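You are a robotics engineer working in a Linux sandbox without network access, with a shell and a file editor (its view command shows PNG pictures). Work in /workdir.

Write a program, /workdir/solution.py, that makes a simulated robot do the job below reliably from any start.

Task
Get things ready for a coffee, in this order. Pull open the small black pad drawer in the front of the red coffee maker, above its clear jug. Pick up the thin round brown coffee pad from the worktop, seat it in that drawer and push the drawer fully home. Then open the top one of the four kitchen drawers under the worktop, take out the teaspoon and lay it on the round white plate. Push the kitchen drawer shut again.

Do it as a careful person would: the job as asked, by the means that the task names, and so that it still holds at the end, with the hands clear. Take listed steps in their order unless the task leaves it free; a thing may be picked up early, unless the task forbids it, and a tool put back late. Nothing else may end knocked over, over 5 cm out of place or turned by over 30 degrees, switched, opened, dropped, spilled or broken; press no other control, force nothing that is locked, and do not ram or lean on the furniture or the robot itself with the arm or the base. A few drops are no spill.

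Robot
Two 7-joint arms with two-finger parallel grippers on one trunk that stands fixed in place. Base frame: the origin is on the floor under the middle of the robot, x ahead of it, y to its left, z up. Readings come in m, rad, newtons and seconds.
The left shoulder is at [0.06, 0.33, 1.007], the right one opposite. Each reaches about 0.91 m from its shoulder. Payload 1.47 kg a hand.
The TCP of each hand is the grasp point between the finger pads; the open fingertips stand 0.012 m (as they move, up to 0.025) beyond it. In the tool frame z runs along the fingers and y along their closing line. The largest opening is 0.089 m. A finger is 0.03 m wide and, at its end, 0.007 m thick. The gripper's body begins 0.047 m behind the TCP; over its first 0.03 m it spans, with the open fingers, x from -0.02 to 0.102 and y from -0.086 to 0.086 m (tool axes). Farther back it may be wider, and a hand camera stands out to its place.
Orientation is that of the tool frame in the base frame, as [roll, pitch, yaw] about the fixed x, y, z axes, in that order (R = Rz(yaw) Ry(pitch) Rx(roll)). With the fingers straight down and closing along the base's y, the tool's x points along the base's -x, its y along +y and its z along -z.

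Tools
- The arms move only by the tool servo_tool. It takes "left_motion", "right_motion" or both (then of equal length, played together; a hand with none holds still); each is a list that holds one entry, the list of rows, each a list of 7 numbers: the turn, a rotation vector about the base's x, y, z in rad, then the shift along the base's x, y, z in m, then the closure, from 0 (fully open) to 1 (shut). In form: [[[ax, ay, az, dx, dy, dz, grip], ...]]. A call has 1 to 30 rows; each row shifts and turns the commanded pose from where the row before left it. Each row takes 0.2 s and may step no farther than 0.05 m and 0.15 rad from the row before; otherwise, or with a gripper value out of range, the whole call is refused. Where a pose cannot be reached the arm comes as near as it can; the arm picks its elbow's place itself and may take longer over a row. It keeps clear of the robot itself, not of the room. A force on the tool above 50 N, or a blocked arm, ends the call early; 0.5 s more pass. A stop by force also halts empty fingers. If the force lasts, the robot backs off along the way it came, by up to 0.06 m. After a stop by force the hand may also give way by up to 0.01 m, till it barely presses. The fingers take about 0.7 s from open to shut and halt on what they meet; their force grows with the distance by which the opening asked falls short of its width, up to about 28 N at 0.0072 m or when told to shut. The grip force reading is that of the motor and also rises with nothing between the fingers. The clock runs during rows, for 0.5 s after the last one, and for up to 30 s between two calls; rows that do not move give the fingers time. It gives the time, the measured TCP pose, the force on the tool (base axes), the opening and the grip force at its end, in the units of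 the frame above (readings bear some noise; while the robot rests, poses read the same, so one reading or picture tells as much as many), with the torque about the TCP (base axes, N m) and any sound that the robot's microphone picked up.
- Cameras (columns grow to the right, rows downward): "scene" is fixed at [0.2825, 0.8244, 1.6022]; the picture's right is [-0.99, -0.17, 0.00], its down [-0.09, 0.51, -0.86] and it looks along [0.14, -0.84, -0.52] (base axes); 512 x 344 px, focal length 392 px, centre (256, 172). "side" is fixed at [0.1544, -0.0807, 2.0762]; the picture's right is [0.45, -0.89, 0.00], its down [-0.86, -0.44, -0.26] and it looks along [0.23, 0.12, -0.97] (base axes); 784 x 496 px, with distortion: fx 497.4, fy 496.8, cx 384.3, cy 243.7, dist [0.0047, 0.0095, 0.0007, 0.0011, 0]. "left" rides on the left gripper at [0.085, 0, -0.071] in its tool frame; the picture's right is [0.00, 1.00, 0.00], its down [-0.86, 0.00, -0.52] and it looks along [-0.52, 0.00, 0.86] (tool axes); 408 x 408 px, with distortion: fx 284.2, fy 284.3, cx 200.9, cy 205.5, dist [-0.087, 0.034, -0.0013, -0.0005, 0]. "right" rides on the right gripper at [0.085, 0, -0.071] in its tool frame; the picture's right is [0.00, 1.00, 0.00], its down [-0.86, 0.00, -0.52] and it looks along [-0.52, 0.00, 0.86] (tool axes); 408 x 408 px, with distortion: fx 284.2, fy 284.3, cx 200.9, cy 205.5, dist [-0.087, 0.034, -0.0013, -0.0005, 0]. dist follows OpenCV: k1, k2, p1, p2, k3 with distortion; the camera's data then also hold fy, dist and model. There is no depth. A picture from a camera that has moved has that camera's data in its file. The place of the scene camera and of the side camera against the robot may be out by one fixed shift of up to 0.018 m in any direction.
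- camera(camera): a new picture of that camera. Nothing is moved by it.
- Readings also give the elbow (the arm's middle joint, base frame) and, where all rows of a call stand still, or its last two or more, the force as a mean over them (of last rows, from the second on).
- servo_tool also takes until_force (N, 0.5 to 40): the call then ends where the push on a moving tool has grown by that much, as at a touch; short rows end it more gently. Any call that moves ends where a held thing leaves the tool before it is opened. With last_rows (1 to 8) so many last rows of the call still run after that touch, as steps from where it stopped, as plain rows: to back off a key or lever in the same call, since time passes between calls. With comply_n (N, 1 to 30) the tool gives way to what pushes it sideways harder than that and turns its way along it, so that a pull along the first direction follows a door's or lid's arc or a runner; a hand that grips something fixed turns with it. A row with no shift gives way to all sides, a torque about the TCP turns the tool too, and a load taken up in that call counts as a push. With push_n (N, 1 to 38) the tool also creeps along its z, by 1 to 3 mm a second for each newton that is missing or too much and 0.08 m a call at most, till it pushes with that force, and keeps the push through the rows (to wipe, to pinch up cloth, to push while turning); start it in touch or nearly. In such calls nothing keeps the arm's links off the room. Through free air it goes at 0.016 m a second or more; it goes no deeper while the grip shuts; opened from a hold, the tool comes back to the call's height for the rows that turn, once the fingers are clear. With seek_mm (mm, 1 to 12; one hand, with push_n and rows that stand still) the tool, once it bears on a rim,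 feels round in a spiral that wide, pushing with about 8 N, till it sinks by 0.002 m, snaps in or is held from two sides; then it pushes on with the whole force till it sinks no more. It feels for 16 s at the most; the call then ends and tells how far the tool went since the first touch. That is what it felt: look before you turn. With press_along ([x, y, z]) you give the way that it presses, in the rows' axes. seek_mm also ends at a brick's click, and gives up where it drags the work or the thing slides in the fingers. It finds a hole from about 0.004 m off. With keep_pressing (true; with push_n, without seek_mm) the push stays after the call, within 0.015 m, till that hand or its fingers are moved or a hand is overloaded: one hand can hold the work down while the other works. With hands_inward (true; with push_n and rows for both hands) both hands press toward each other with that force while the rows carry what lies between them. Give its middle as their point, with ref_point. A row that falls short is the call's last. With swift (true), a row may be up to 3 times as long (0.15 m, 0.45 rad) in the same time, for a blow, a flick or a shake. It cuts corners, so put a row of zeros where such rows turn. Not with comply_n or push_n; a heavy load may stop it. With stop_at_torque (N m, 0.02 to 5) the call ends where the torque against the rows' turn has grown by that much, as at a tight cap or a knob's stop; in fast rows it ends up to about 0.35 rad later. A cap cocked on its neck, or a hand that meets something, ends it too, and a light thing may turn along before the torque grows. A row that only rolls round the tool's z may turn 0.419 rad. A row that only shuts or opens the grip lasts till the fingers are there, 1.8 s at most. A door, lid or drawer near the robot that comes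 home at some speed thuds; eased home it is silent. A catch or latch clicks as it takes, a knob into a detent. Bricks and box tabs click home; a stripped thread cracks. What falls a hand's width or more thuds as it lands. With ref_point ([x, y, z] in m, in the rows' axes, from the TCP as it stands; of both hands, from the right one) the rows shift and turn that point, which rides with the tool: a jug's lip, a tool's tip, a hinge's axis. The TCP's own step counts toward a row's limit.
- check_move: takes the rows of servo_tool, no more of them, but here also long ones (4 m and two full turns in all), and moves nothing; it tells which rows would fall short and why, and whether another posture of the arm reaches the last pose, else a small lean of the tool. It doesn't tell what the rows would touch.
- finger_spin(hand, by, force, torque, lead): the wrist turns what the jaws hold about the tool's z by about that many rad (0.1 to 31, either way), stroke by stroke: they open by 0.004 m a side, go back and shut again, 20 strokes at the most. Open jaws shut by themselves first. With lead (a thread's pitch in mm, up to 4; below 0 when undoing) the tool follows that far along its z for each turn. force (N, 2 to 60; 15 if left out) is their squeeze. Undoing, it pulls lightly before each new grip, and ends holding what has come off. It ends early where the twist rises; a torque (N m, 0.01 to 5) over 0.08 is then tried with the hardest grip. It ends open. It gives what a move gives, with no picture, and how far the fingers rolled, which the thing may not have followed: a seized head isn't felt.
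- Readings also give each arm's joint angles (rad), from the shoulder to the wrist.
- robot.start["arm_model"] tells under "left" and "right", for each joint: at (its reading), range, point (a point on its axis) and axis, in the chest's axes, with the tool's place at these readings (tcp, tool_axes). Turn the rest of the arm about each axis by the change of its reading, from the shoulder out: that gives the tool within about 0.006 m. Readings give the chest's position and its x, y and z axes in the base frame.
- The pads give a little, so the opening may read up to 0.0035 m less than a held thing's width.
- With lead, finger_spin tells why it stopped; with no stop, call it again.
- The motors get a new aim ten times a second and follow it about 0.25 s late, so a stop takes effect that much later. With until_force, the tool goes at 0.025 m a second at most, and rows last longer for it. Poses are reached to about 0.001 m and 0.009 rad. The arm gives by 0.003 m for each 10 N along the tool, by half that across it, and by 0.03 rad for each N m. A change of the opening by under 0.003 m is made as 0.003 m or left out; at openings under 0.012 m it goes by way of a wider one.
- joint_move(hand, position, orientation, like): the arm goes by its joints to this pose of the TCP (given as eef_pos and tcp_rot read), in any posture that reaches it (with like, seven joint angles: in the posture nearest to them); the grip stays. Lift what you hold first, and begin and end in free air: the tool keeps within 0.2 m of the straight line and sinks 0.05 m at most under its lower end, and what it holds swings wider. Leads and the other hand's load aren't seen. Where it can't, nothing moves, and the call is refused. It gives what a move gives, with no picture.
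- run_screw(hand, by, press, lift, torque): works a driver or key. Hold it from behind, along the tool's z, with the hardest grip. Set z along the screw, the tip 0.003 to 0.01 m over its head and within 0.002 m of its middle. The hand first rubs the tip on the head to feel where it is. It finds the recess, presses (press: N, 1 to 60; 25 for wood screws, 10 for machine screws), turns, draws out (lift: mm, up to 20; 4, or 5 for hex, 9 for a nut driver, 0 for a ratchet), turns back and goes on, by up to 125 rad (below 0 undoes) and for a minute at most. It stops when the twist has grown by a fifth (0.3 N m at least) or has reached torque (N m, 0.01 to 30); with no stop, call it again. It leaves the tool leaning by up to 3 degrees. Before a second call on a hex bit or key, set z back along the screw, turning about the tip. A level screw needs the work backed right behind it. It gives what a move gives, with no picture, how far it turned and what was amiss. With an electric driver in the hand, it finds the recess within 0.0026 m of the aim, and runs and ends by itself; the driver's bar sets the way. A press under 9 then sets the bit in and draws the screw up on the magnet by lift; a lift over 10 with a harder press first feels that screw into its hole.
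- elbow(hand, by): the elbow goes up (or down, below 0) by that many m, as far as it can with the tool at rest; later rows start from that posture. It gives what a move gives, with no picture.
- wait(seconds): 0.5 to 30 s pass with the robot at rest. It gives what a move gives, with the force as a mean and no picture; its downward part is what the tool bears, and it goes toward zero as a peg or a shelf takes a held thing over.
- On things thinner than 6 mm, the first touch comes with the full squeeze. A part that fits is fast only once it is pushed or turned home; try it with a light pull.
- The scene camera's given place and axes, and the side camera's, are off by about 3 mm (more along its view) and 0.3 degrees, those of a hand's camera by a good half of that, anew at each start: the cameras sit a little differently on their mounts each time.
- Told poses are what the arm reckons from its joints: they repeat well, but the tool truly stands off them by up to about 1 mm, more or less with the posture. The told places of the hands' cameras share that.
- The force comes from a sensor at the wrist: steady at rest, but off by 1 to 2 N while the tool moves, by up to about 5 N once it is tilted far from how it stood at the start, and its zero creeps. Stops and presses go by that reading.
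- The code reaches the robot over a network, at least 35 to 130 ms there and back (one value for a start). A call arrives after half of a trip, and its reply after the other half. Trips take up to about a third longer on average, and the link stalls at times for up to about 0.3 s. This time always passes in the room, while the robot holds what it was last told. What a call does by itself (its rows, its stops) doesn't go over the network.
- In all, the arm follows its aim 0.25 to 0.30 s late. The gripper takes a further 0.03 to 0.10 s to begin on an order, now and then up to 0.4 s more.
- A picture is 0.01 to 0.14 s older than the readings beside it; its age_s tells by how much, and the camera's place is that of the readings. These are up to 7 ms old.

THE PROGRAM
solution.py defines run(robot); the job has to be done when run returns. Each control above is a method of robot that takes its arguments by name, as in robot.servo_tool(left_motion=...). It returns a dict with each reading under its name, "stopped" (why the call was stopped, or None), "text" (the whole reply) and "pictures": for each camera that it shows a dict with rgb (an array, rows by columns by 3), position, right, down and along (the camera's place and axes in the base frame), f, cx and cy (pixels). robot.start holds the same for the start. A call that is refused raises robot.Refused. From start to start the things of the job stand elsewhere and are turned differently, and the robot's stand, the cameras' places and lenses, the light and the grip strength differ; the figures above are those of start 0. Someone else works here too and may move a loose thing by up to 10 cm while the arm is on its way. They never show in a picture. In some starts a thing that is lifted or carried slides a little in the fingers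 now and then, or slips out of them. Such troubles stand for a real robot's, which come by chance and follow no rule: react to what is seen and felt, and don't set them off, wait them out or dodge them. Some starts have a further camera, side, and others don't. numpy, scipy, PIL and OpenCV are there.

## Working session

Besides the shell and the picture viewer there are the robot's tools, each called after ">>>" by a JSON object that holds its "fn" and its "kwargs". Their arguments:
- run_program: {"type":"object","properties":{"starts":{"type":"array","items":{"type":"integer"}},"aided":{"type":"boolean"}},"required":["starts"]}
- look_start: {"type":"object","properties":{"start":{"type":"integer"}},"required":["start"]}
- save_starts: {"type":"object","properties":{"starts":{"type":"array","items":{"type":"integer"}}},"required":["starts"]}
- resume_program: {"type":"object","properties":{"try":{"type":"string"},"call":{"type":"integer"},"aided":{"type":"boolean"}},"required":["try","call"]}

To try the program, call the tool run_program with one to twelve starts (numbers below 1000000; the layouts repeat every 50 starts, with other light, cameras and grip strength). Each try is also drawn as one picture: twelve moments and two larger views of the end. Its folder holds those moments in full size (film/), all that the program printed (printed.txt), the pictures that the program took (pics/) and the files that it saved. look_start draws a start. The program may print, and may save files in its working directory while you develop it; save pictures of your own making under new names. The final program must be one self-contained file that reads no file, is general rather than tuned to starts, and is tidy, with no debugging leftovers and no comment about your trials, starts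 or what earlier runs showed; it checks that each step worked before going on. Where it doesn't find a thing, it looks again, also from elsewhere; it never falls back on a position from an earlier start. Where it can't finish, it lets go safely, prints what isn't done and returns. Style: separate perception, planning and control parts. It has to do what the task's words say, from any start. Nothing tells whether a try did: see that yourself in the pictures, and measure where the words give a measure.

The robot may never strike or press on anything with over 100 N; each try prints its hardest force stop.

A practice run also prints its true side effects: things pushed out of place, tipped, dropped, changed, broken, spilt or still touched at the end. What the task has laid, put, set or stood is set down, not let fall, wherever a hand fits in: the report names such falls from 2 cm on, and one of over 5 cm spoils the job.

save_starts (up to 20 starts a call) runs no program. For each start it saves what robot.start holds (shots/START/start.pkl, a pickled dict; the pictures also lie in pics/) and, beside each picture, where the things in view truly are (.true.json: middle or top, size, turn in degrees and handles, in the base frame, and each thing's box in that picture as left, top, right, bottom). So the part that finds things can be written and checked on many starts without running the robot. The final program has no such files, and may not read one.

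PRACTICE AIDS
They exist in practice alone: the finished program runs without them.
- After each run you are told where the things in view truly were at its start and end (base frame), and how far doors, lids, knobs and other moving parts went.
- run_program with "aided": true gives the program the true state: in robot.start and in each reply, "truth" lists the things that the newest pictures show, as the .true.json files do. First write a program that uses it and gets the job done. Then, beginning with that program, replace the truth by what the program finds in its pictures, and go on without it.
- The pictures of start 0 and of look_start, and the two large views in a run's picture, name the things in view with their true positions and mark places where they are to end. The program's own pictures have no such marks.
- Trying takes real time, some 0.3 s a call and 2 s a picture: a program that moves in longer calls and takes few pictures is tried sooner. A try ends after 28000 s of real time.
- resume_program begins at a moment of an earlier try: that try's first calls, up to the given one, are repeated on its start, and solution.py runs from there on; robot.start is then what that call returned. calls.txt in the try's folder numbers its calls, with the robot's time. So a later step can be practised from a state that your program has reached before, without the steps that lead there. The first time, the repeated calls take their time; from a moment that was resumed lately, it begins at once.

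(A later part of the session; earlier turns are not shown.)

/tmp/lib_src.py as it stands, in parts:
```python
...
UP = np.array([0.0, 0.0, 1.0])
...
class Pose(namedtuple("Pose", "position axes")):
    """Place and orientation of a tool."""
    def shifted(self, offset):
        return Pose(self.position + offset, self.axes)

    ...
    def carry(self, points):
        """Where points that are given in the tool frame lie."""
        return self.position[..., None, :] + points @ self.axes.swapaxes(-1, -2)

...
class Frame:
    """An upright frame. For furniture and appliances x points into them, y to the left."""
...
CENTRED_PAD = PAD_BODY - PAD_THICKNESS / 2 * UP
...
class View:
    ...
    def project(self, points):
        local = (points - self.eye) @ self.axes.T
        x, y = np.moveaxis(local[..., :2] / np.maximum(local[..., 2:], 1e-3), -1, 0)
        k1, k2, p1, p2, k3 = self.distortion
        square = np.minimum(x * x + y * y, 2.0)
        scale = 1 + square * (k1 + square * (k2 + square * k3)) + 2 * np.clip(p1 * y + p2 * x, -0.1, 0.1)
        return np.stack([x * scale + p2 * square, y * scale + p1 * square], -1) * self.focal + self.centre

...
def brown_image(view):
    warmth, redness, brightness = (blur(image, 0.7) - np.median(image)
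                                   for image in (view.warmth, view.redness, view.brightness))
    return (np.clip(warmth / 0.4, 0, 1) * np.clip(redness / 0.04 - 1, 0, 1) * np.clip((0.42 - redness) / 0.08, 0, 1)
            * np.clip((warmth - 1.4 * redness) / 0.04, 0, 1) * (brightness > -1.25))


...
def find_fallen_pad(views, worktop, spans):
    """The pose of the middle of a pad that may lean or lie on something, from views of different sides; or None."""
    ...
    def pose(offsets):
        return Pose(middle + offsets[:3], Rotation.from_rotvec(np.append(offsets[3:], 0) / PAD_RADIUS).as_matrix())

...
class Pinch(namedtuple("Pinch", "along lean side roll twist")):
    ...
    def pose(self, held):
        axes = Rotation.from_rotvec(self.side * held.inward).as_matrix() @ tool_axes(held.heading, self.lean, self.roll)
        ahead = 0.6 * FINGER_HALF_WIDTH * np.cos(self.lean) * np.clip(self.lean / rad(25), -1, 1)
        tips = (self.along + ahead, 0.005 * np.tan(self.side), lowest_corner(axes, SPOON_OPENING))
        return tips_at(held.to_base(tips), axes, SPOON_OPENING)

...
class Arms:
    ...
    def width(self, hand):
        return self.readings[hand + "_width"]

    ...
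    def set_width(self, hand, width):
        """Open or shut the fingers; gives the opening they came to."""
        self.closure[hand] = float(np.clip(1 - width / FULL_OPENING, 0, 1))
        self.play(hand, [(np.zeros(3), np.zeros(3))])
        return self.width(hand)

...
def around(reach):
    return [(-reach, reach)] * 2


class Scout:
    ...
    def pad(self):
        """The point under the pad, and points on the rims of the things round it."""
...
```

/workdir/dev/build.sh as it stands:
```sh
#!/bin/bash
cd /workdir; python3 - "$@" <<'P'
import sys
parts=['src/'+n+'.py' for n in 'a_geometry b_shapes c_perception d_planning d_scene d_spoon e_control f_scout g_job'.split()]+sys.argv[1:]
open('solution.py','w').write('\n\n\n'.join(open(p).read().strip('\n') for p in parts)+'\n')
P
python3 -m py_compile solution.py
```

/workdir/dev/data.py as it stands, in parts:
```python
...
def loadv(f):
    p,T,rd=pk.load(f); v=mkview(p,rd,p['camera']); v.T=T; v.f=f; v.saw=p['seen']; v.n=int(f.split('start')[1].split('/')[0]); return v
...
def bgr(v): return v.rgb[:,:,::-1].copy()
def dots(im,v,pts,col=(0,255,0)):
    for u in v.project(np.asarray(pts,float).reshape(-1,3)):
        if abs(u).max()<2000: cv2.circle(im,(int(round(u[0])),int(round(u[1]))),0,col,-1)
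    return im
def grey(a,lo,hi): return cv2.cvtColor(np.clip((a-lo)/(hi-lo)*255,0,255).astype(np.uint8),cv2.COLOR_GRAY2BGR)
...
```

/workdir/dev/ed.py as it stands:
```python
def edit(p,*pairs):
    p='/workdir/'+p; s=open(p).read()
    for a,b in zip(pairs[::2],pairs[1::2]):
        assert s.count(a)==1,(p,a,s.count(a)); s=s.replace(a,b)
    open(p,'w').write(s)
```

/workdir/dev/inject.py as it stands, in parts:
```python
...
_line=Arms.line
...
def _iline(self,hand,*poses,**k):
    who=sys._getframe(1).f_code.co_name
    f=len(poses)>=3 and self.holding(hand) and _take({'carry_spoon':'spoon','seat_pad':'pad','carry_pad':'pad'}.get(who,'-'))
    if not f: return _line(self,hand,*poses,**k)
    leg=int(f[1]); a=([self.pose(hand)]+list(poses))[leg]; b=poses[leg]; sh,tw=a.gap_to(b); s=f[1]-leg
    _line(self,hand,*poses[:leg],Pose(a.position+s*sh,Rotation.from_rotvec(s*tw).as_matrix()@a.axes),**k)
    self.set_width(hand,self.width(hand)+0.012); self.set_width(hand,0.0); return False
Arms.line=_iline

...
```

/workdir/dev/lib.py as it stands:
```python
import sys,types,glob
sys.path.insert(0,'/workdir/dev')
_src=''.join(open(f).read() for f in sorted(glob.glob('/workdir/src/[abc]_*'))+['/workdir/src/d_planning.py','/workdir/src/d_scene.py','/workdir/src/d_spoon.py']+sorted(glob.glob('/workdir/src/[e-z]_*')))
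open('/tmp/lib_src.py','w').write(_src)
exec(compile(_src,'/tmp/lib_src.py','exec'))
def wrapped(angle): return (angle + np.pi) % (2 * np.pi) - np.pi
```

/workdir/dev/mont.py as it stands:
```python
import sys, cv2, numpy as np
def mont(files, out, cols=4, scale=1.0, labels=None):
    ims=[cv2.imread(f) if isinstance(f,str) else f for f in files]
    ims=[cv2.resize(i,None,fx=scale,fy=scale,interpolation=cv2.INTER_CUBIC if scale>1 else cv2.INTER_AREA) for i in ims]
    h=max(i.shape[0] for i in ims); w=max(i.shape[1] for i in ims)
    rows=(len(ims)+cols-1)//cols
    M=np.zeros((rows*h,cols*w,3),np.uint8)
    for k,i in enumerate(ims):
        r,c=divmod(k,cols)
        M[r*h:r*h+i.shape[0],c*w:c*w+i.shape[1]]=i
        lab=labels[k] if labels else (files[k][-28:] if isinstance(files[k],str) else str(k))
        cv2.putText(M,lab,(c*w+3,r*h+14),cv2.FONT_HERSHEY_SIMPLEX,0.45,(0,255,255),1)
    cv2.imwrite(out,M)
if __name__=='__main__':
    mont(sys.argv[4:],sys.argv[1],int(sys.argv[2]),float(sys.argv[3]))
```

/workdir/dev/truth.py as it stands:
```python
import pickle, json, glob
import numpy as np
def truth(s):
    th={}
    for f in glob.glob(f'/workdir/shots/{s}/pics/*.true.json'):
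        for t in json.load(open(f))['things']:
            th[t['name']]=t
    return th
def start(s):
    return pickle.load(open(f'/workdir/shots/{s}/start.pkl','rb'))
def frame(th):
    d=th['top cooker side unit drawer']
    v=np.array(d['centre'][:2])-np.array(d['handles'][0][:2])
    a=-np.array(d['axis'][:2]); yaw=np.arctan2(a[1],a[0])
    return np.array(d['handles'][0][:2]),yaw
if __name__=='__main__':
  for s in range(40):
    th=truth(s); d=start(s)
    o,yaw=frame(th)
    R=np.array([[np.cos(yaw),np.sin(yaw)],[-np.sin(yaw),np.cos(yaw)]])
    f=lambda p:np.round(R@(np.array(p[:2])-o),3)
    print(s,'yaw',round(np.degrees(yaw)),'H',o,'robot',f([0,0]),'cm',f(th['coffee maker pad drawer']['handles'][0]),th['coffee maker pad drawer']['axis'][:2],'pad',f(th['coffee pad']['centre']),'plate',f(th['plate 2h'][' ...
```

```bash
cd /workdir; for d in runs/048* runs/049*; do echo $d; cut -c1-170 $d/log.txt; done
```

```text
runs/048_start44
   view 01_resumed.pkl scene
   view 02_resumed.pkl left
   view 03_resumed.pkl right
STEP seat 1 t 86.3
   view 04_proppedpad.pkl left
   view 05_proppedpad.pkl left
  PROPPED ([-1, -3, 1], 39) true [93, -11, 19] tilt 146
     set_width l t 108.9 p [572, 166, 985] F [-0.5, 0.3, -0.1] w 0.0819 
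  PLAN left pad 0.15
     right_pad l t 112.6 p [572, 166, 941] F [-0.3, 0.6, 0.1] w 0.0819 
     set_width l t 114.1 p [572, 166, 941] F [-0.2, 0.5, 0.4] w 0.0653 
     right_pad l t 116.4 p [572, 124, 998] F [-0.2, -0.4, -0.6] w 0.0653 
     feel l t 119.4 p [572, 125, 950] F [-0.1, 0.0, -0.2] w 0.0653 
     feel l t 121.8 p [572, 125, 936] F [0.2, -0.4, 0.0] w 0.0653 FELT
     set_width l t 122.9 p [572, 125, 936] F [0.1, -0.2, -0.3] w 0.0816 
     set_width l t 131.8 p [560, 0, 1183] F [-3.0, 0.6, 2.4] w 0.0887 
   view 06_basket.pkl left
  MAKER err [0, -1, 0] 0.0 out 112 true 110 pad None truepad [-93, 130, -168] 180
CHECK False
STEP seat 2 t 132.5
   view 07_proppedpad.pkl left
   view 08_proppedpad.pkl left
  PROPPED None true [92, -63, 5] tilt 180
   view 09_pad.pkl left
  PAD err [1, -1, -5] at [93, -64, 0]
     set_width l t 159.9 p [575, 132, 981] F [-0.5, 0.5, 0.7] w 0.0816 
  PLAN left pad 1.03
   view 10_padahead.pkl left
  PADAHEAD err [2, 3, -5]
     feel l t 164.8 p [575, 134, 930] F [-0.6, 0.2, 1.4] w 0.0819 FELT
     set_width l t 167.5 p [575, 134, 935] F [-0.4, 0.6, 3.1] w 0.0653 
     carry_pad l t 168.6 p [574, 131, 978] F [-0.5, 0.6, 0.3] w 0.0653 
     carry_pad l t 173.3 p [667, -1, 1156] F [-0.8, 0.5, 0.7] w 0.0653 
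     feel l t 176.4 p [667, 0, 1123] F [-0.9, 0.0, 1.1] w 0.0653 
     set_width l t 177.4 p [667, 0, 1123] F [-1.0, 0.1, 1.3] w 0.0728 
     set_width l t 178.4 p [667, 0, 1123] F [-1.0, 0.1, 1.3] w 0.0636 
     set_width l t 188.9 p [560, -1, 1184] F [-2.6, 0.7, 2.4] w 0.0887 
   view 11_basket.pkl left
  MAKER err [0, -1, 0] 0.0 out 111 true 110 pad [-4, 2, 173] truepad [-4, 3, 6] 180
CHECK True
runs/049_start44
   view 01_resumed.pkl scene
   view 02_resumed.pkl left
   view 03_resumed.pkl right
STEP seat 1 t 129.8
     set_width l t 135.4 p [480, 149, 1052] F [-2.2, 0.7, 2.3] w 0.0887 
   view 04_proppedpad.pkl left
   view 05_proppedpad.pkl left
  PROPPED ([1, -2, -3], 91) true [97, -12, 33] tilt 90
     set_width l t 149.8 p [578, 182, 1001] F [-0.6, 0.5, 0.1] w 0.0819 
  PLAN left pad 3.51
     right_pad l t 153.6 p [578, 183, 956] F [-0.4, 0.5, 0.0] w 0.0819 
     set_width l t 155.2 p [578, 183, 956] F [-0.2, 0.3, 0.1] w 0.0653 
     right_pad l t 158.4 p [548, 113, 994] F [-0.5, -0.8, -1.0] w 0.0653 
     feel l t 161.2 p [549, 112, 950] F [-0.6, -0.6, -1.2] w 0.0653 
     feel l t 163.7 p [549, 112, 935] F [-0.7, -0.8, -0.6] w 0.0653 FELT
     set_width l t 164.8 p [549, 112, 935] F [-0.7, -0.7, -0.9] w 0.0816 
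     set_width l t 174.3 p [560, -1, 1184] F [-3.1, 0.7, 2.2] w 0.0887 
   view 06_basket.pkl left
  MAKER err [0, 0, 0] 0.0 out 111 true 110 pad None truepad [-117, 102, -168] 180
CHECK False
STEP seat 2 t 175.2
   view 07_proppedpad.pkl left
   view 08_proppedpad.pkl left
  PROPPED None true [68, -91, 5] tilt 180
   view 09_pad.pkl left
  PAD err [1, -1, -5] at [69, -92, 0]
     set_width l t 200.1 p [551, 103, 980] F [-0.7, 0.4, 1.1] w 0.0816 
  PLAN left pad 0.83
   view 10_padahead.pkl left
  PADAHEAD err [3, 3, -5]
     feel l t 204.8 p [553, 104, 930] F [-0.5, 0.4, 2.0] w 0.0816 FELT
     set_width l t 207.5 p [552, 105, 935] F [-1.0, 0.3, 1.3] w 0.0649 
     carry_pad l t 208.8 p [552, 103, 980] F [-0.9, 0.2, 0.9] w 0.0649 
     carry_pad l t 213.1 p [666, -1, 1156] F [-1.5, -0.2, 0.7] w 0.0649 
     feel l t 216.4 p [666, 0, 1122] F [-0.5, 0.3, 1.4] w 0.0649 
     set_width l t 217.4 p [666, -1, 1122] F [-0.7, 0.1, 1.1] w 0.0734 
     set_width l t 218.3 p [666, 0, 1122] F [-0.8, 0.1, 1.1] w 0.0636 
     set_width l t 228.8 p [561, -1, 1183] F [-2.7, 0.3, 2.4] w 0.0884 
   view 11_basket.pkl left
  MAKER err [0, -1, 0] 0.0 out 111 true 110 pad [-3, 0, 173] truepad [-3, 0, 6] 180
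CHECK True
```

```bash
cd /workdir; python - <<'E'
import sys; sys.path.insert(0,'dev')
from ed import edit
edit('dev/inject.py',
'''    if not f: return _line(self,hand,*poses,**k)
''','''    if not f: return _line(self,hand,*poses,**k)
    if isinstance(f[1],tuple):
        a=self.pose(hand); _line(self,hand,a.shifted(0.015*UP),Pose(np.array([f[1][0],f[1][1],a.position[2]+0.015]),a.axes),**k)
        self.set_width(hand,self.width(hand)+0.012); self.set_width(hand,0.0); return False
''')
E
cat > dev/table.py <<'E'
PO=('padonly',)
TABLE={144:[('pad',(0.6,0.25)),PO],194:[('pad',(0.6,0.215)),PO],244:[('pad',(0.554,-0.07)),PO],294:[('pad',(0.554,0.01)),PO],344:[('pad',(0.54,0.24)),PO],394:[('pad',1.7),PO]}
E
dev/build.sh dev/hooks2.py dev/table.py dev/inject.py
```

```text
(no output)
```

>>> {"fn": "run_program", "kwargs": {"starts": [144,194,244,294,344,394], "aided": true}}

```text
start 144: the program ran to its end; ended at 218 s after 153 calls; force stops 0; side effects: none; picture: runs/050_start144/film.png
truly, at the start (base frame, m): coffee maker pad drawer middle [0.764, 0.0, 1.09], slid to -0.0 (shut 0.0, open 0.115); coffee pad middle [0.574, 0.128, 0.915], turned 36.0 degrees; coffee basket top [0.775, 0.0, 1.083], turned -90.0 degrees; top cooker side unit drawer middle [0.725, 0.193, 0.778], slid to 0.0 (shut 0.0, open 0.475); plate 2h top [0.554, -0.083, 0.915], turned 92.0 degrees; tongs middle [0.545, -0.625, 0.925], turned 95.0 degrees; coffee pad dish middle [0.6, 0.25, 0.922], turned -90.0 degrees
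truly, at the end (base frame, m): coffee maker pad drawer middle [0.763, 0.001, 1.09], slid to 0.0 (shut 0.0, open 0.115); coffee pad middle [0.772, 0.004, 1.089], turned -58.0 degrees; top cooker side unit drawer middle [0.725, 0.193, 0.778], slid to 0.0 (shut 0.0, open 0.475); plate 2h top [0.554, -0.083, 0.915], turned 92.0 degrees; plate middle [0.554, -0.083, 0.921], turned 92.0 degrees; coffee jug middle [0.753, 0.001, 0.992], turned -90.0 degrees; coffee pad dish middle [0.6, 0.25, 0.922], turned -90.0 degrees; coffee maker switch middle [0.725, -0.139, 0.943], turned to -10.0 degrees (shut -10.0, open 10.0); coffee maker middle [0.804, -0.057, 1.035], turned -90.0 degrees; coffee maker tank middle [0.834, -0.138, 1.01], turned -90.0 degrees
truly, parts that move: coffee maker pad drawer slides from 0 (shut) to 115 (open) mm: -0 at the start, -0 to 110.2 on the way, 0 at the end; top cooker side unit drawer slides from 0 (shut) to 475 (open) mm: 0 at the start, 0 to 0 on the way, 0 at the end; egg boiler switch turns from -10 (shut) to 10 (open) degrees: -10 at the start, -10 to -10 on the way, -10 at the end; coffee maker switch turns from -10 (shut) to 10 (open) degrees: -10 at the start, -10 to -10 on the way, -10 at the end; toaster browning dial turns from 0 (shut) to 250 (open) degrees: 100 at the start, 100 to 100 on the way, 100 at the end; toaster cancel button slides from 0 (shut) to 2 (open) mm: -0 at the start, -0 to -0 on the way, -0 at the end; toaster lever slides from 0 (shut) to 76 (open) mm: -0 at the start, -0 to -0 on the way, -0 at the end; coffee maker socket switch turns from -10 (shut) to 10 (open) degrees: 10 at the start, 10 to 10 on the way, 10 at the end
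Trying to seat: the pad is no longer where it was.
Trying to seat: the pad did not get to the drawer.
undone []

start 194: the program ran to its end; ended at 421 s after 299 calls; force stops 0; side effects: none; picture: runs/050_start194/film.png
truly, at the start (base frame, m): coffee maker pad drawer middle [0.764, 0.0, 1.09], slid to -0.0 (shut 0.0, open 0.115); coffee pad middle [0.574, 0.128, 0.915], turned 36.0 degrees; coffee basket top [0.775, 0.0, 1.083], turned -90.0 degrees; top cooker side unit drawer middle [0.725, 0.193, 0.778], slid to 0.0 (shut 0.0, open 0.475); plate 2h top [0.554, -0.083, 0.915], turned 92.0 degrees; plate middle [0.554, -0.083, 0.921], turned 92.0 degrees
truly, at the end (base frame, m): coffee maker pad drawer middle [0.763, -0.001, 1.09], slid to 0.0 (shut 0.0, open 0.115); coffee pad middle [0.596, 0.241, 0.919], turned 106.0 degrees; top cooker side unit drawer middle [0.725, 0.193, 0.778], slid to 0.0 (shut 0.0, open 0.475); plate 2h top [0.554, -0.083, 0.915], turned 92.0 degrees; plate middle [0.554, -0.083, 0.921], turned 92.0 degrees; coffee jug middle [0.753, -0.001, 0.992], turned -90.0 degrees; coffee pad dish middle [0.628, 0.237, 0.922], turned -87.0 degrees; coffee maker switch middle [0.726, -0.141, 0.943], turned to -10.0 degrees (shut -10.0, open 10.0); coffee maker middle [0.805, -0.058, 1.035], turned -90.0 degrees; coffee maker tank middle [0.835, -0.139, 1.01], turned -90.0 degrees
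truly, parts that move: coffee maker pad drawer slides from 0 (shut) to 115 (open) mm: -0 at the start, -0 to 111 on the way, 0 at the end; top cooker side unit drawer slides from 0 (shut) to 475 (open) mm: 0 at the start, 0 to 0 on the way, 0 at the end; coffee maker switch turns from -10 (shut) to 10 (open) degrees: -10 at the start, -10 to -10 on the way, -10 at the end; egg boiler switch turns from -10 (shut) to 10 (open) degrees: -10 at the start, -10 to -10 on the way, -10 at the end; toaster browning dial turns from 0 (shut) to 250 (open) degrees: 100 at the start, 100 to 100 on the way, 100 at the end; toaster cancel button slides from 0 (shut) to 2 (open) mm: -0 at the start, -0 to -0 on the way, -0 at the end; toaster lever slides from 0 (shut) to 76 (open) mm: -0 at the start, -0 to -0 on the way, -0 at the end; coffee maker socket switch turns from -10 (shut) to 10 (open) degrees: 10 at the start, 10 to 10 on the way, 10 at the end
Trying to seat: the pad did not get to the drawer.
Trying to seat: the pad did not come free.
Trying to seat: the pad did not come free.
Trying to seat: the pad did not come free.
Trying to seat: the pad did not come free.
Trying to seat: the pad did not come free.
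Trying to seat: the pad did not come free.
Trying to seat: the pad did not come free.
undone []

start 244: the program ran to its end; ended at 482 s after 325 calls; force stops 2, the hardest at 50 N; side effects: coffee was pushed out of place; picture: runs/050_start244/film.png
truly, at the start (base frame, m): coffee maker pad drawer middle [0.764, 0.0, 1.09], slid to -0.0 (shut 0.0, open 0.115); coffee pad middle [0.574, 0.128, 0.915], turned 36.0 degrees; coffee basket top [0.775, 0.0, 1.083], turned -90.0 degrees; top cooker side unit drawer middle [0.725, 0.193, 0.778], slid to 0.0 (shut 0.0, open 0.475); plate 2h top [0.554, -0.083, 0.915], turned 92.0 degrees; tongs middle [0.545, -0.625, 0.925], turned 95.0 degrees
truly, at the end (base frame, m): coffee maker pad drawer middle [0.755, -0.073, 1.09], slid to 0.0002 (shut 0.0, open 0.115); coffee pad middle [0.563, -0.071, 0.92], turned 36.0 degrees; coffee basket top [0.766, -0.069, 1.083], turned -68.0 degrees; top cooker side unit drawer middle [0.725, 0.193, 0.778], slid to 0.0 (shut 0.0, open 0.475); plate 2h top [0.555, -0.08, 0.915], turned 91.0 degrees; plate middle [0.555, -0.08, 0.921], turned 91.0 degrees; coffee jug middle [0.746, -0.076, 0.992], turned -68.0 degrees; coffee maker middle [0.815, -0.111, 1.035], turned -68.0 degrees; coffee maker switch middle [0.772, -0.217, 0.943], turned to -10.0 degrees (shut -10.0, open 10.0); coffee maker tank middle [0.872, -0.175, 1.01], turned -68.0 degrees
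truly, parts that move: coffee maker pad drawer slides from 0 (shut) to 115 (open) mm: -0 at the start, -0 to 110.7 on the way, 0.2 at the end; top cooker side unit drawer slides from 0 (shut) to 475 (open) mm: 0 at the start, 0 to 0 on the way, 0 at the end; egg boiler switch turns from -10 (shut) to 10 (open) degrees: -10 at the start, -10 to -10 on the way, -10 at the end; coffee maker switch turns from -10 (shut) to 10 (open) degrees: -10 at the start, -10 to -10 on the way, -10 at the end; toaster browning dial turns from 0 (shut) to 250 (open) degrees: 100 at the start, 100 to 100 on the way, 100 at the end; toaster lever slides from 0 (shut) to 76 (open) mm: -0 at the start, -0 to -0 on the way, -0 at the end; coffee maker socket switch turns from -10 (shut) to 10 (open) degrees: 10 at the start, 10 to 10 on the way, 10 at the end; second cooker side unit drawer slides from 0 (shut) to 475 (open) mm: 0 at the start, 0 to 0 on the way, 0 at the end
Trying to seat: the pad did not get to the drawer.
Trying to seat: the fingers missed the pad.
Trying to seat: the pad did not come free.
Trying to seat: the pad did not come free.
Trying to seat: the pad did not come free.
Trying to seat: the pad did not come free.
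Trying to seat: the pad did not come free.
undone []

start 294: the program ran to its end; ended at 276 s after 188 calls; force stops 0; side effects: none; picture: runs/050_start294/film.png
truly, at the start (base frame, m): coffee maker pad drawer middle [0.764, 0.0, 1.09], slid to -0.0 (shut 0.0, open 0.115); coffee pad middle [0.574, 0.128, 0.915], turned 36.0 degrees; coffee basket top [0.775, 0.0, 1.083], turned -90.0 degrees; top cooker side unit drawer middle [0.725, 0.193, 0.778], slid to 0.0 (shut 0.0, open 0.475); plate 2h top [0.554, -0.083, 0.915], turned 92.0 degrees; plate middle [0.554, -0.083, 0.921], turned 92.0 degrees
truly, at the end (base frame, m): coffee maker pad drawer middle [0.765, -0.027, 1.09], slid to 0.0 (shut 0.0, open 0.115); coffee pad middle [0.776, -0.022, 1.089], turned -6.0 degrees; top cooker side unit drawer middle [0.725, 0.193, 0.778], slid to 0.0 (shut 0.0, open 0.475); plate 2h top [0.554, -0.083, 0.915], turned 92.0 degrees; plate middle [0.554, -0.083, 0.921], turned 92.0 degrees; coffee jug middle [0.756, -0.028, 0.992], turned -81.0 degrees; coffee maker switch middle [0.749, -0.171, 0.943], turned to -10.0 degrees (shut -10.0, open 10.0); coffee pad dish middle [0.6, 0.25, 0.922], turned -90.0 degrees; coffee maker middle [0.815, -0.078, 1.035], turned -81.0 degrees; coffee maker tank middle [0.857, -0.153, 1.01], turned -81.0 degrees
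truly, parts that move: coffee maker pad drawer slides from 0 (shut) to 115 (open) mm: -0 at the start, -0 to 113.4 on the way, 0 at the end; top cooker side unit drawer slides from 0 (shut) to 475 (open) mm: 0 at the start, 0 to 0 on the way, 0 at the end; coffee maker switch turns from -10 (shut) to 10 (open) degrees: -10 at the start, -10 to -10 on the way, -10 at the end; toaster browning dial turns from 0 (shut) to 250 (open) degrees: 100 at the start, 100 to 100 on the way, 100 at the end; toaster cancel button slides from 0 (shut) to 2 (open) mm: -0 at the start, -0 to -0 on the way, -0 at the end; toaster lever slides from 0 (shut) to 76 (open) mm: -0 at the start, -0 to -0 on the way, -0 at the end; coffee maker socket switch turns from -10 (shut) to 10 (open) degrees: 10 at the start, 10 to 10 on the way, 10 at the end; second cooker side unit drawer slides from 0 (shut) to 475 (open) mm: 0 at the start, 0 to 0 on the way, 0 at the end
Trying to seat: the pad did not get to the drawer.
undone []

start 344: the program ran to its end; ended at 539 s after 349 calls; force stops 0; side effects: pad dish was pushed out of place; picture: runs/050_start344/film.png
truly, at the start (base frame, m): coffee maker pad drawer middle [0.764, 0.0, 1.09], slid to -0.0 (shut 0.0, open 0.115); coffee pad middle [0.574, 0.128, 0.915], turned 36.0 degrees; coffee basket top [0.775, 0.0, 1.083], turned -90.0 degrees; top cooker side unit drawer middle [0.725, 0.193, 0.778], slid to 0.0 (shut 0.0, open 0.475); plate 2h top [0.554, -0.083, 0.915], turned 92.0 degrees; plate middle [0.554, -0.083, 0.921], turned 92.0 degrees
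truly, at the end (base frame, m): coffee maker pad drawer middle [0.764, 0.0, 1.09], slid to 0.0 (shut 0.0, open 0.115); coffee pad middle [0.532, 0.346, 0.919], turned 37.0 degrees; top cooker side unit drawer middle [0.725, 0.193, 0.778], slid to 0.0 (shut 0.0, open 0.475); plate 2h top [0.554, -0.083, 0.915], turned 92.0 degrees; plate middle [0.554, -0.083, 0.921], turned 92.0 degrees; coffee jug middle [0.754, 0.0, 0.992], turned -90.0 degrees; coffee maker switch middle [0.726, -0.141, 0.943], turned to -10.0 degrees (shut -10.0, open 10.0); coffee maker middle [0.805, -0.058, 1.035], turned -90.0 degrees; coffee pad dish middle [0.581, 0.353, 0.922], turned -86.0 degrees; coffee maker tank middle [0.835, -0.138, 1.01], turned -90.0 degrees
truly, parts that move: coffee maker pad drawer slides from 0 (shut) to 115 (open) mm: -0 at the start, -0 to 111.7 on the way, 0 at the end; top cooker side unit drawer slides from 0 (shut) to 475 (open) mm: 0 at the start, 0 to 0 on the way, 0 at the end; coffee maker switch turns from -10 (shut) to 10 (open) degrees: -10 at the start, -10 to -10 on the way, -10 at the end; toaster browning dial turns from 0 (shut) to 250 (open) degrees: 100 at the start, 100 to 100 on the way, 100 at the end; toaster cancel button slides from 0 (shut) to 2 (open) mm: -0 at the start, -0 to -0 on the way, -0 at the end; toaster lever slides from 0 (shut) to 76 (open) mm: -0 at the start, -0 to -0 on the way, -0 at the end; coffee maker socket switch turns from -10 (shut) to 10 (open) degrees: 10 at the start, 10 to 10 on the way, 10 at the end; second cooker side unit drawer slides from 0 (shut) to 475 (open) mm: 0 at the start, 0 to 0 on the way, 0 at the end
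Trying to seat: the pad did not get to the drawer.
Trying to seat: the pad did not come free.
Trying to seat: the pad did not come free.
Trying to seat: the pad did not come free.
Trying to seat: the pad did not come free.
Trying to seat: the pad did not come free.
Trying to seat: the pad did not come free.
Trying to seat: the pad did not come free.
Trying to seat: the pad did not come free.
undone []

start 394: the program ran to its end; ended at 171 s after 126 calls; force stops 0; side effects: none; picture: runs/050_start394/film.png
truly, at the start (base frame, m): coffee maker pad drawer middle [0.764, 0.0, 1.09], slid to -0.0 (shut 0.0, open 0.115); coffee pad middle [0.574, 0.128, 0.915], turned 36.0 degrees; coffee basket top [0.775, 0.0, 1.083], turned -90.0 degrees; top cooker side unit drawer middle [0.725, 0.193, 0.778], slid to 0.0 (shut 0.0, open 0.475); plate 2h top [0.554, -0.083, 0.915], turned 92.0 degrees; coffee pad dish middle [0.6, 0.25, 0.922], turned -90.0 degrees; tongs middle [0.545, -0.625, 0.925], turned 95.0 degrees
truly, at the end (base frame, m): coffee maker pad drawer middle [0.764, 0.0, 1.09], slid to 0.0 (shut 0.0, open 0.115); coffee pad middle [0.776, -0.001, 1.089], turned 155.0 degrees; top cooker side unit drawer middle [0.725, 0.193, 0.778], slid to 0.0 (shut 0.0, open 0.475); plate 2h top [0.554, -0.083, 0.915], turned 92.0 degrees; plate middle [0.554, -0.083, 0.921], turned 92.0 degrees; coffee jug middle [0.754, 0.0, 0.992], turned -90.0 degrees; coffee pad dish middle [0.6, 0.25, 0.922], turned -90.0 degrees; coffee maker switch middle [0.726, -0.14, 0.943], turned to -10.0 degrees (shut -10.0, open 10.0); coffee maker middle [0.805, -0.058, 1.035], turned -90.0 degrees; coffee maker tank middle [0.835, -0.138, 1.01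], turned -90.0 degrees
truly, parts that move: coffee maker pad drawer slides from 0 (shut) to 115 (open) mm: -0 at the start, -0 to 111 on the way, 0 at the end; top cooker side unit drawer slides from 0 (shut) to 475 (open) mm: 0 at the start, 0 to 0 on the way, 0 at the end; egg boiler switch turns from -10 (shut) to 10 (open) degrees: -10 at the start, -10 to -10 on the way, -10 at the end; coffee maker switch turns from -10 (shut) to 10 (open) degrees: -10 at the start, -10 to -10 on the way, -10 at the end; toaster browning dial turns from 0 (shut) to 250 (open) degrees: 100 at the start, 100 to 100 on the way, 100 at the end; toaster lever slides from 0 (shut) to 76 (open) mm: -0 at the start, -0 to -0 on the way, -0 at the end; coffee maker socket switch turns from -10 (shut) to 10 (open) degrees: 10 at the start, 10 to 10 on the way, 10 at the end; second cooker side unit drawer slides from 0 (shut) to 475 (open) mm: 0 at the start, 0 to 0 on the way, 0 at the end
Trying to seat: the pad did not get to the drawer.
undone []
```

```bash
cd /workdir; for d in runs/050*; do echo $d; grep -E "INJECT|PROPPED|PAD err|!|NOPLAN|SLIDE|CHECK True|END" $d/log.txt | cut -c1-130; done
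```

```text
runs/050_start144
  INJECT ('padonly',)
CHECK True
  PAD err [0, 1, -3] at [95, 282, 0]
  PROPPED None true [62, 218, 3] tilt 0
  PAD err [0, 1, -3] at [62, 218, 0]
  INJECT ('pad', (0.6, 0.25))
  PROPPED None true [120, 400, 7] tilt 0
  PAD err [1, 1, -7] at [120, 400, 0]
CHECK True
CHECK True
END [] cpu 29
runs/050_start194
  INJECT ('padonly',)
CHECK True
  PAD err [1, -4, -5] at [93, 50, 0]
  INJECT ('pad', (0.6, 0.215))
  PROPPED ([1, -2, 5], 31) true [112, 148, 21] tilt 28
  PROPPED ([0, -2, 7], 10) true [113, 168, 9] tilt 180
  PROPPED ([0, -2, 7], 9) true [113, 168, 9] tilt 180
  PROPPED ([1, -2, 5], 9) true [113, 168, 9] tilt 180
  PROPPED ([4, -3, 2], 8) true [113, 168, 9] tilt 180
  PROPPED ([0, -1, 6], 10) true [113, 167, 9] tilt 180
  PROPPED ([1, -2, 6], 9) true [113, 167, 9] tilt 180
  PROPPED ([-1, -1, 7], 10) true [114, 167, 9] tilt 180
CHECK True
END [] cpu 61
runs/050_start244
  INJECT ('padonly',)
CHECK True
  PAD err [1, 1, -5] at [98, 309, 0]
  INJECT ('pad', (0.554, -0.07))
  PROPPED None true [74, 112, 8] tilt 0
  PAD err [2, 1, -8] at [76, 113, 0]
  PROPPED ([-1, 2, 3], 10) true [88, 83, 8] tilt 0
  PROPPED ([-1, 1, 3], 9) true [72, 129, 8] tilt 0
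  PROPPED ([-1, 1, 2], 9) true [76, 113, 8] tilt 0
  PROPPED ([1, 0, 3], 10) true [71, 130, 8] tilt 0
  PROPPED ([0, 2, 3], 10) true [75, 126, 8] tilt 0
  PROPPED ([0, 1, 2], 10) true [77, 132, 8] tilt 0
  PROPPED ([-1, 1, 2], 10) true [82, 120, 8] tilt 0
CHECK True
END [] cpu 76
runs/050_start294
  INJECT ('padonly',)
CHECK True
  PAD err [0, 1, -7] at [98, 90, 0]
  INJECT ('pad', (0.554, 0.01))
  PROPPED ([0, 1, 1], 6) true [76, -26, 25] tilt 0
  PROPPED None true [84, 43, 3] tilt 0
  PAD err [-4, -1, -3] at [79, 43, 0]
CHECK True
CHECK True
END [] cpu 42
runs/050_start344
  INJECT ('padonly',)
CHECK True
  PAD err [-2, 1, -4] at [93, 85, 0]
  INJECT ('pad', (0.54, 0.24))
  PROPPED ([2, 0, 4], 16) true [72, 199, 8] tilt 0
  PROPPED ([2, -1, 4], 16) true [69, 214, 8] tilt 0
  PROPPED ([2, -1, 4], 16) true [64, 233, 8] tilt 0
  PROPPED ([2, 0, 5], 17) true [58, 249, 8] tilt 0
  PROPPED ([2, -1, 5], 16) true [54, 261, 8] tilt 0
  PROPPED ([2, -2, 5], 18) true [51, 272, 8] tilt 0
  PROPPED ([3, -1, 4], 17) true [56, 287, 8] tilt 0
  PROPPED ([3, 1, 3], 17) true [52, 301, 8] tilt 0
CHECK True
END [] cpu 73
runs/050_start394
  INJECT ('padonly',)
CHECK True
  PAD err [0, 1, -5] at [95, 285, 0]
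  INJECT ('pad', 1.7)
  PROPPED None true [95, 321, 5] tilt 0
  PAD err [-1, 0, -5] at [94, 321, 0]
CHECK True
CHECK True
END [] cpu 22
```

```bash
cd /workdir; sed -n '/STEP seat 1/,/STEP seat 4/p' runs/050_start244/log.txt | cut -c1-200; echo; sed -n '/STEP seat 1/,/STEP seat 2/p' runs/050_start294/log.txt | cut -c1-200; sed -n '/STEP seat 2/,/STEP seat 4/p' runs/050_start194/log.txt | cut -c1-200;  sed -n '/STEP seat 2/,/STEP seat 3/p' runs/050_start344/log.txt | cut -c1-200
```

```text
STEP seat 1 t 55.2
   view 08_pad.pkl left
  PAD err [1, 1, -5] at [98, 309, 0]
     set_width l t 72.3 p [578, 127, 979] F [-0.3, -0.5, -0.2] w 0.0819 
  PLAN left pad 0.88
   view 09_padahead.pkl left
  PADAHEAD err [2, 0, -5]
     feel l t 77.5 p [578, 127, 930] F [-0.8, -0.2, 1.0] w 0.0819 FELT
     set_width l t 80.5 p [577, 127, 934] F [0.2, -0.2, -0.1] w 0.0651 
     carry_pad l t 82.0 p [578, 128, 979] F [-0.4, -0.1, -0.7] w 0.0651 
  INJECT ('pad', (0.554, -0.07))
     carry_pad l t 85.2 p [554, -70, 994] F [-0.5, -0.1, -0.6] w 0.0651 
     set_width l t 87.0 p [554, -70, 994] F [-0.2, 0.0, -0.4] w 0.0769 
     set_width l t 88.5 p [553, -70, 994] F [-0.2, -0.2, -0.2] w 0.0 
     set_width l t 89.9 p [553, -70, 994] F [0.1, -0.1, -0.2] w 0.0817 
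     set_width l t 97.5 p [561, 0, 1182] F [-0.5, -0.1, -0.8] w 0.0888 
   view 10_basket.pkl left
   view 11_maker.pkl left
   view 12_maker.pkl left
  MAKER err [0, -1, 2] 0.1 out 102 true 104 pad None truepad [-88, 83, -163] 0
   view 13_basket.pkl left
  MAKER err [0, 0, 2] 0.1 out 103 true 104 pad None truepad [-88, 83, -163] 0
CHECK False
STEP seat 2 t 109.0
   view 14_proppedpad.pkl left
   view 15_proppedpad.pkl left
  PROPPED None true [74, 112, 8] tilt 0
   view 16_pad.pkl left
  PAD err [2, 1, -8] at [76, 113, 0]
     set_width r t 136.4 p [556, -66, 982] F [-0.4, 0.1, -0.3] w 0.0819 
  PLAN right pad 0.44
   view 17_padahead.pkl right
  PADAHEAD err [0, 1, -8]
     feel r t 141.3 p [556, -66, 938] F [0.0, -1.4, 0.5] w 0.0817 FELT
     set_width r t 144.2 p [556, -60, 955] F [-0.4, 0.1, 0.7] w 0.0 stopped in row 1 (right hand): the force on the tool passed its limit at 50 N (the readings are from after the
     set_width r t 145.6 p [555, -61, 954] F [-0.1, 0.1, 0.0] w 0.0819 
     set_width r t 153.7 p [558, -141, 1186] F [0.2, 0.2, 0.1] w 0.0888 
   view 18_basket.pkl right
  MAKER err [0, 2, 2] 0.1 out 104 true 104 pad None truepad [-85, 50, -163] 0
CHECK False
STEP seat 3 t 154.5
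   view 19_proppedpad.pkl right
   view 20_proppedpad.pkl right
  PROPPED ([-1, 2, 3], 10) true [88, 83, 8] tilt 0
     set_width r t 174.3 p [568, -95, 984] F [-0.1, 0.0, -0.2] w 0.0819 
  PLAN right pad -1.39
     right_pad r t 178.2 p [567, -95, 939] F [0.0, 0.0, -0.1] w 0.0819 
     set_width r t 180.0 p [568, -95, 939] F [-0.4, -0.1, 2.4] w 0.0651 
     right_pad r t 182.2 p [545, -47, 998] F [-0.2, -0.3, -0.6] w 0.0651 
     feel r t 185.3 p [546, -47, 952] F [-0.1, 0.0, 0.0] w 0.0651 
     feel r t 186.6 p [546, -47, 950] F [0.3, -0.2, 1.1] w 0.0651 FELT
     set_width r t 187.7 p [545, -47, 950] F [-0.2, 0.1, -0.1] w 0.0817 
     set_width r t 198.3 p [557, -139, 1186] F [0.2, 0.1, -0.2] w 0.0888 
   view 21_basket.pkl right
  MAKER err [0, 2, 2] 0.1 out 104 true 104 pad None truepad [-83, 99, -163] 0
CHECK False
STEP seat 4 t 199.1

STEP seat 1 t 52.6
   view 08_pad.pkl left
  PAD err [0, 1, -7] at [98, 90, 0]
     set_width l t 70.5 p [576, 127, 978] F [-0.4, -0.7, 0.9] w 0.0821 
  PLAN left pad 0.85
   view 09_padahead.pkl left
  PADAHEAD err [-1, -1, -7]
     feel l t 75.6 p [576, 125, 929] F [-0.8, -0.3, 1.7] w 0.0821 FELT
     set_width l t 78.3 p [576, 125, 934] F [-0.5, -0.4, 0.9] w 0.0653 
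     carry_pad l t 79.6 p [577, 128, 978] F [-0.4, -0.8, 0.7] w 0.0653 
  INJECT ('pad', (0.554, 0.01))
     carry_pad l t 81.4 p [554, 9, 993] F [-0.8, 1.4, 1.4] w 0.0653 
     set_width l t 82.5 p [554, 10, 993] F [-0.3, 1.4, 0.9] w 0.0768 
     set_width l t 84.0 p [553, 10, 993] F [-0.6, 1.8, 1.0] w 0.0 
     set_width l t 85.5 p [553, 10, 993] F [-0.9, 0.3, 0.7] w 0.0821 
     set_width l t 93.3 p [558, 0, 1181] F [-1.8, -1.2, 1.3] w 0.0888 
   view 10_basket.pkl left
   view 11_maker.pkl left
   view 12_maker.pkl left
  MAKER err [-3, 1, 2] 0.3 out 102 true 103 pad None truepad [-100, 77, -146] 0
   view 13_basket.pkl left
  MAKER err [-3, 2, 2] 0.3 out 103 true 103 pad None truepad [-100, 77, -146] 0
CHECK False
STEP seat 2 t 103.5
STEP seat 2 t 91.0
   view 11_proppedpad.pkl left
   view 12_proppedpad.pkl left
  PROPPED ([1, -2, 5], 31) true [112, 148, 21] tilt 28
     set_width l t 111.6 p [598, 233, 990] F [0.2, -0.1, -0.1] w 0.0816 
  PLAN left pad -0.66
     right_pad l t 115.4 p [597, 233, 946] F [0.3, 0.3, -0.1] w 0.0816 
     set_width l t 117.0 p [597, 233, 945] F [0.1, -0.3, 0.7] w 0.0108 
     right_pad l t 119.4 p [615, 237, 1000] F [0.2, 0.0, 0.5] w 0.0108 
     feel l t 122.2 p [614, 236, 956] F [0.4, 0.2, -0.1] w 0.0108 
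     feel l t 124.5 p [614, 236, 944] F [0.1, 0.1, 1.0] w 0.0108 FELT
     set_width l t 125.9 p [614, 236, 943] F [-0.3, 0.2, 0.3] w 0.0816 
     set_width l t 135.2 p [564, -3, 1185] F [-0.1, 0.4, -0.2] w 0.0883 
   view 13_basket.pkl left
  MAKER err [3, -4, 0] -0.1 out 113 true 111 pad None truepad [-69, 241, -164] 180
CHECK False
STEP seat 3 t 136.0
   view 14_proppedpad.pkl left
   view 15_proppedpad.pkl left
  PROPPED ([0, -2, 7], 10) true [113, 168, 9] tilt 180
     set_width l t 154.2 p [588, 236, 984] F [0.3, -0.1, 0.1] w 0.0816 
  PLAN left pad 2.67
     right_pad l t 157.7 p [588, 235, 952] F [0.2, -0.1, 1.2] w 0.0816 FELT
     set_width l t 159.9 p [587, 235, 955] F [0.0, -0.2, 0.3] w 0.0 
     set_width l t 161.3 p [587, 235, 955] F [0.0, -0.2, 0.3] w 0.082 
     set_width l t 171.7 p [564, -3, 1184] F [-0.1, 0.1, -0.2] w 0.0888 
   view 16_basket.pkl left
  MAKER err [3, -4, 0] -0.1 out 112 true 111 pad None truepad [-69, 241, -164] 180
CHECK False
STEP seat 4 t 172.5
STEP seat 2 t 95.1
   view 11_proppedpad.pkl right
   view 12_proppedpad.pkl right
  PROPPED ([2, 0, 4], 16) true [72, 199, 8] tilt 0
     set_width l t 136.1 p [562, 246, 982] F [-0.2, -0.1, 0.0] w 0.0816 
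  PLAN left pad 2.2
     right_pad l t 139.7 p [562, 246, 950] F [-0.3, 0.2, 0.7] w 0.0819 FELT
     set_width l t 142.0 p [564, 245, 959] F [-0.4, -0.1, 7.3] w 0.0 
     set_width l t 143.8 p [564, 245, 959] F [-0.2, -0.1, 0.1] w 0.0825 
     set_width l t 151.4 p [558, 0, 1184] F [0.6, 0.0, -1.4] w 0.0887 
   view 13_basket.pkl left
  MAKER err [-3, 1, 1] 0.0 out 111 true 112 pad None truepad [-114, 259, -164] 0
CHECK False
STEP seat 3 t 152.2
```

```bash
cd /workdir; cat > dev/lean2.py <<'E'
from data import *
ims=[]
for run,k in (('050_start194',2),('050_start244',2),('050_start344',0)):
    fs=sorted(glob.glob(f'/workdir/runs/{run}/*proppedpad.pkl'))[k:k+2]
    vs=[loadv(f) for f in fs]; t=[x for x in vs[0].T if x['name']=='coffee pad'][0]
    p=find_fallen_pad(vs,Frame(np.array([*t['centre'][:2],0.91]),0.0),around(0.12))
    for v in vs:
        u=v.project(p.position).astype(int); crop=lambda im: cv2.resize(np.pad(im,((70,70),(70,70),(0,0)))[u[1]:u[1]+140,u[0]:u[0]+140],None,fx=2.8,fy=2.8)
        ims+= [crop(dots(bgr(v),v,p.carry(CENTRED_PAD))),crop(grey(brown_image(v),0,1))]
mont(ims,'/workdir/view/a.png',4)
E
python dev/lean2.py
```

```text
Traceback (most recent call last):
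  File "/workdir/dev/lean2.py", line 5, in <module>
    vs=[loadv(f) for f in fs]; t=[x for x in vs[0].T if x['name']=='coffee pad'][0]
                                                        ~^^^^^^^^
TypeError: string indices must be integers, not 'str'
```

View /workdir/view/a.png

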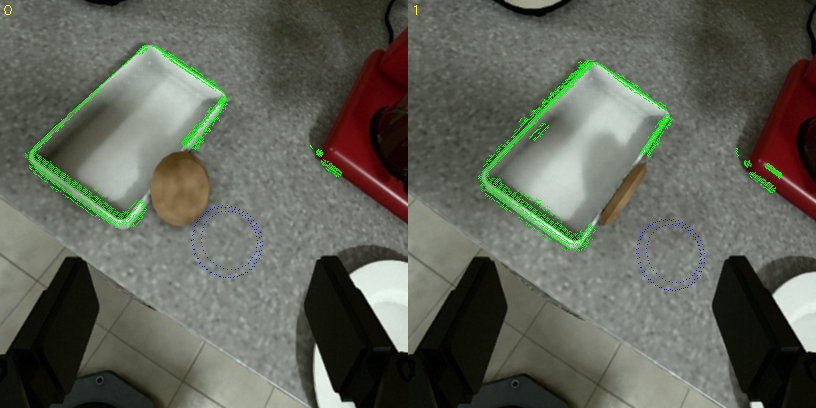

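```bash
cd /workdir; sed -i "s/t=\[x for x in vs\[0\].T if x\['name'\]=='coffee pad'\]\[0\]/t=vs[0].T['coffee pad']/" dev/lean2.py; python dev/lean2.py
```

```text
(no output)
```

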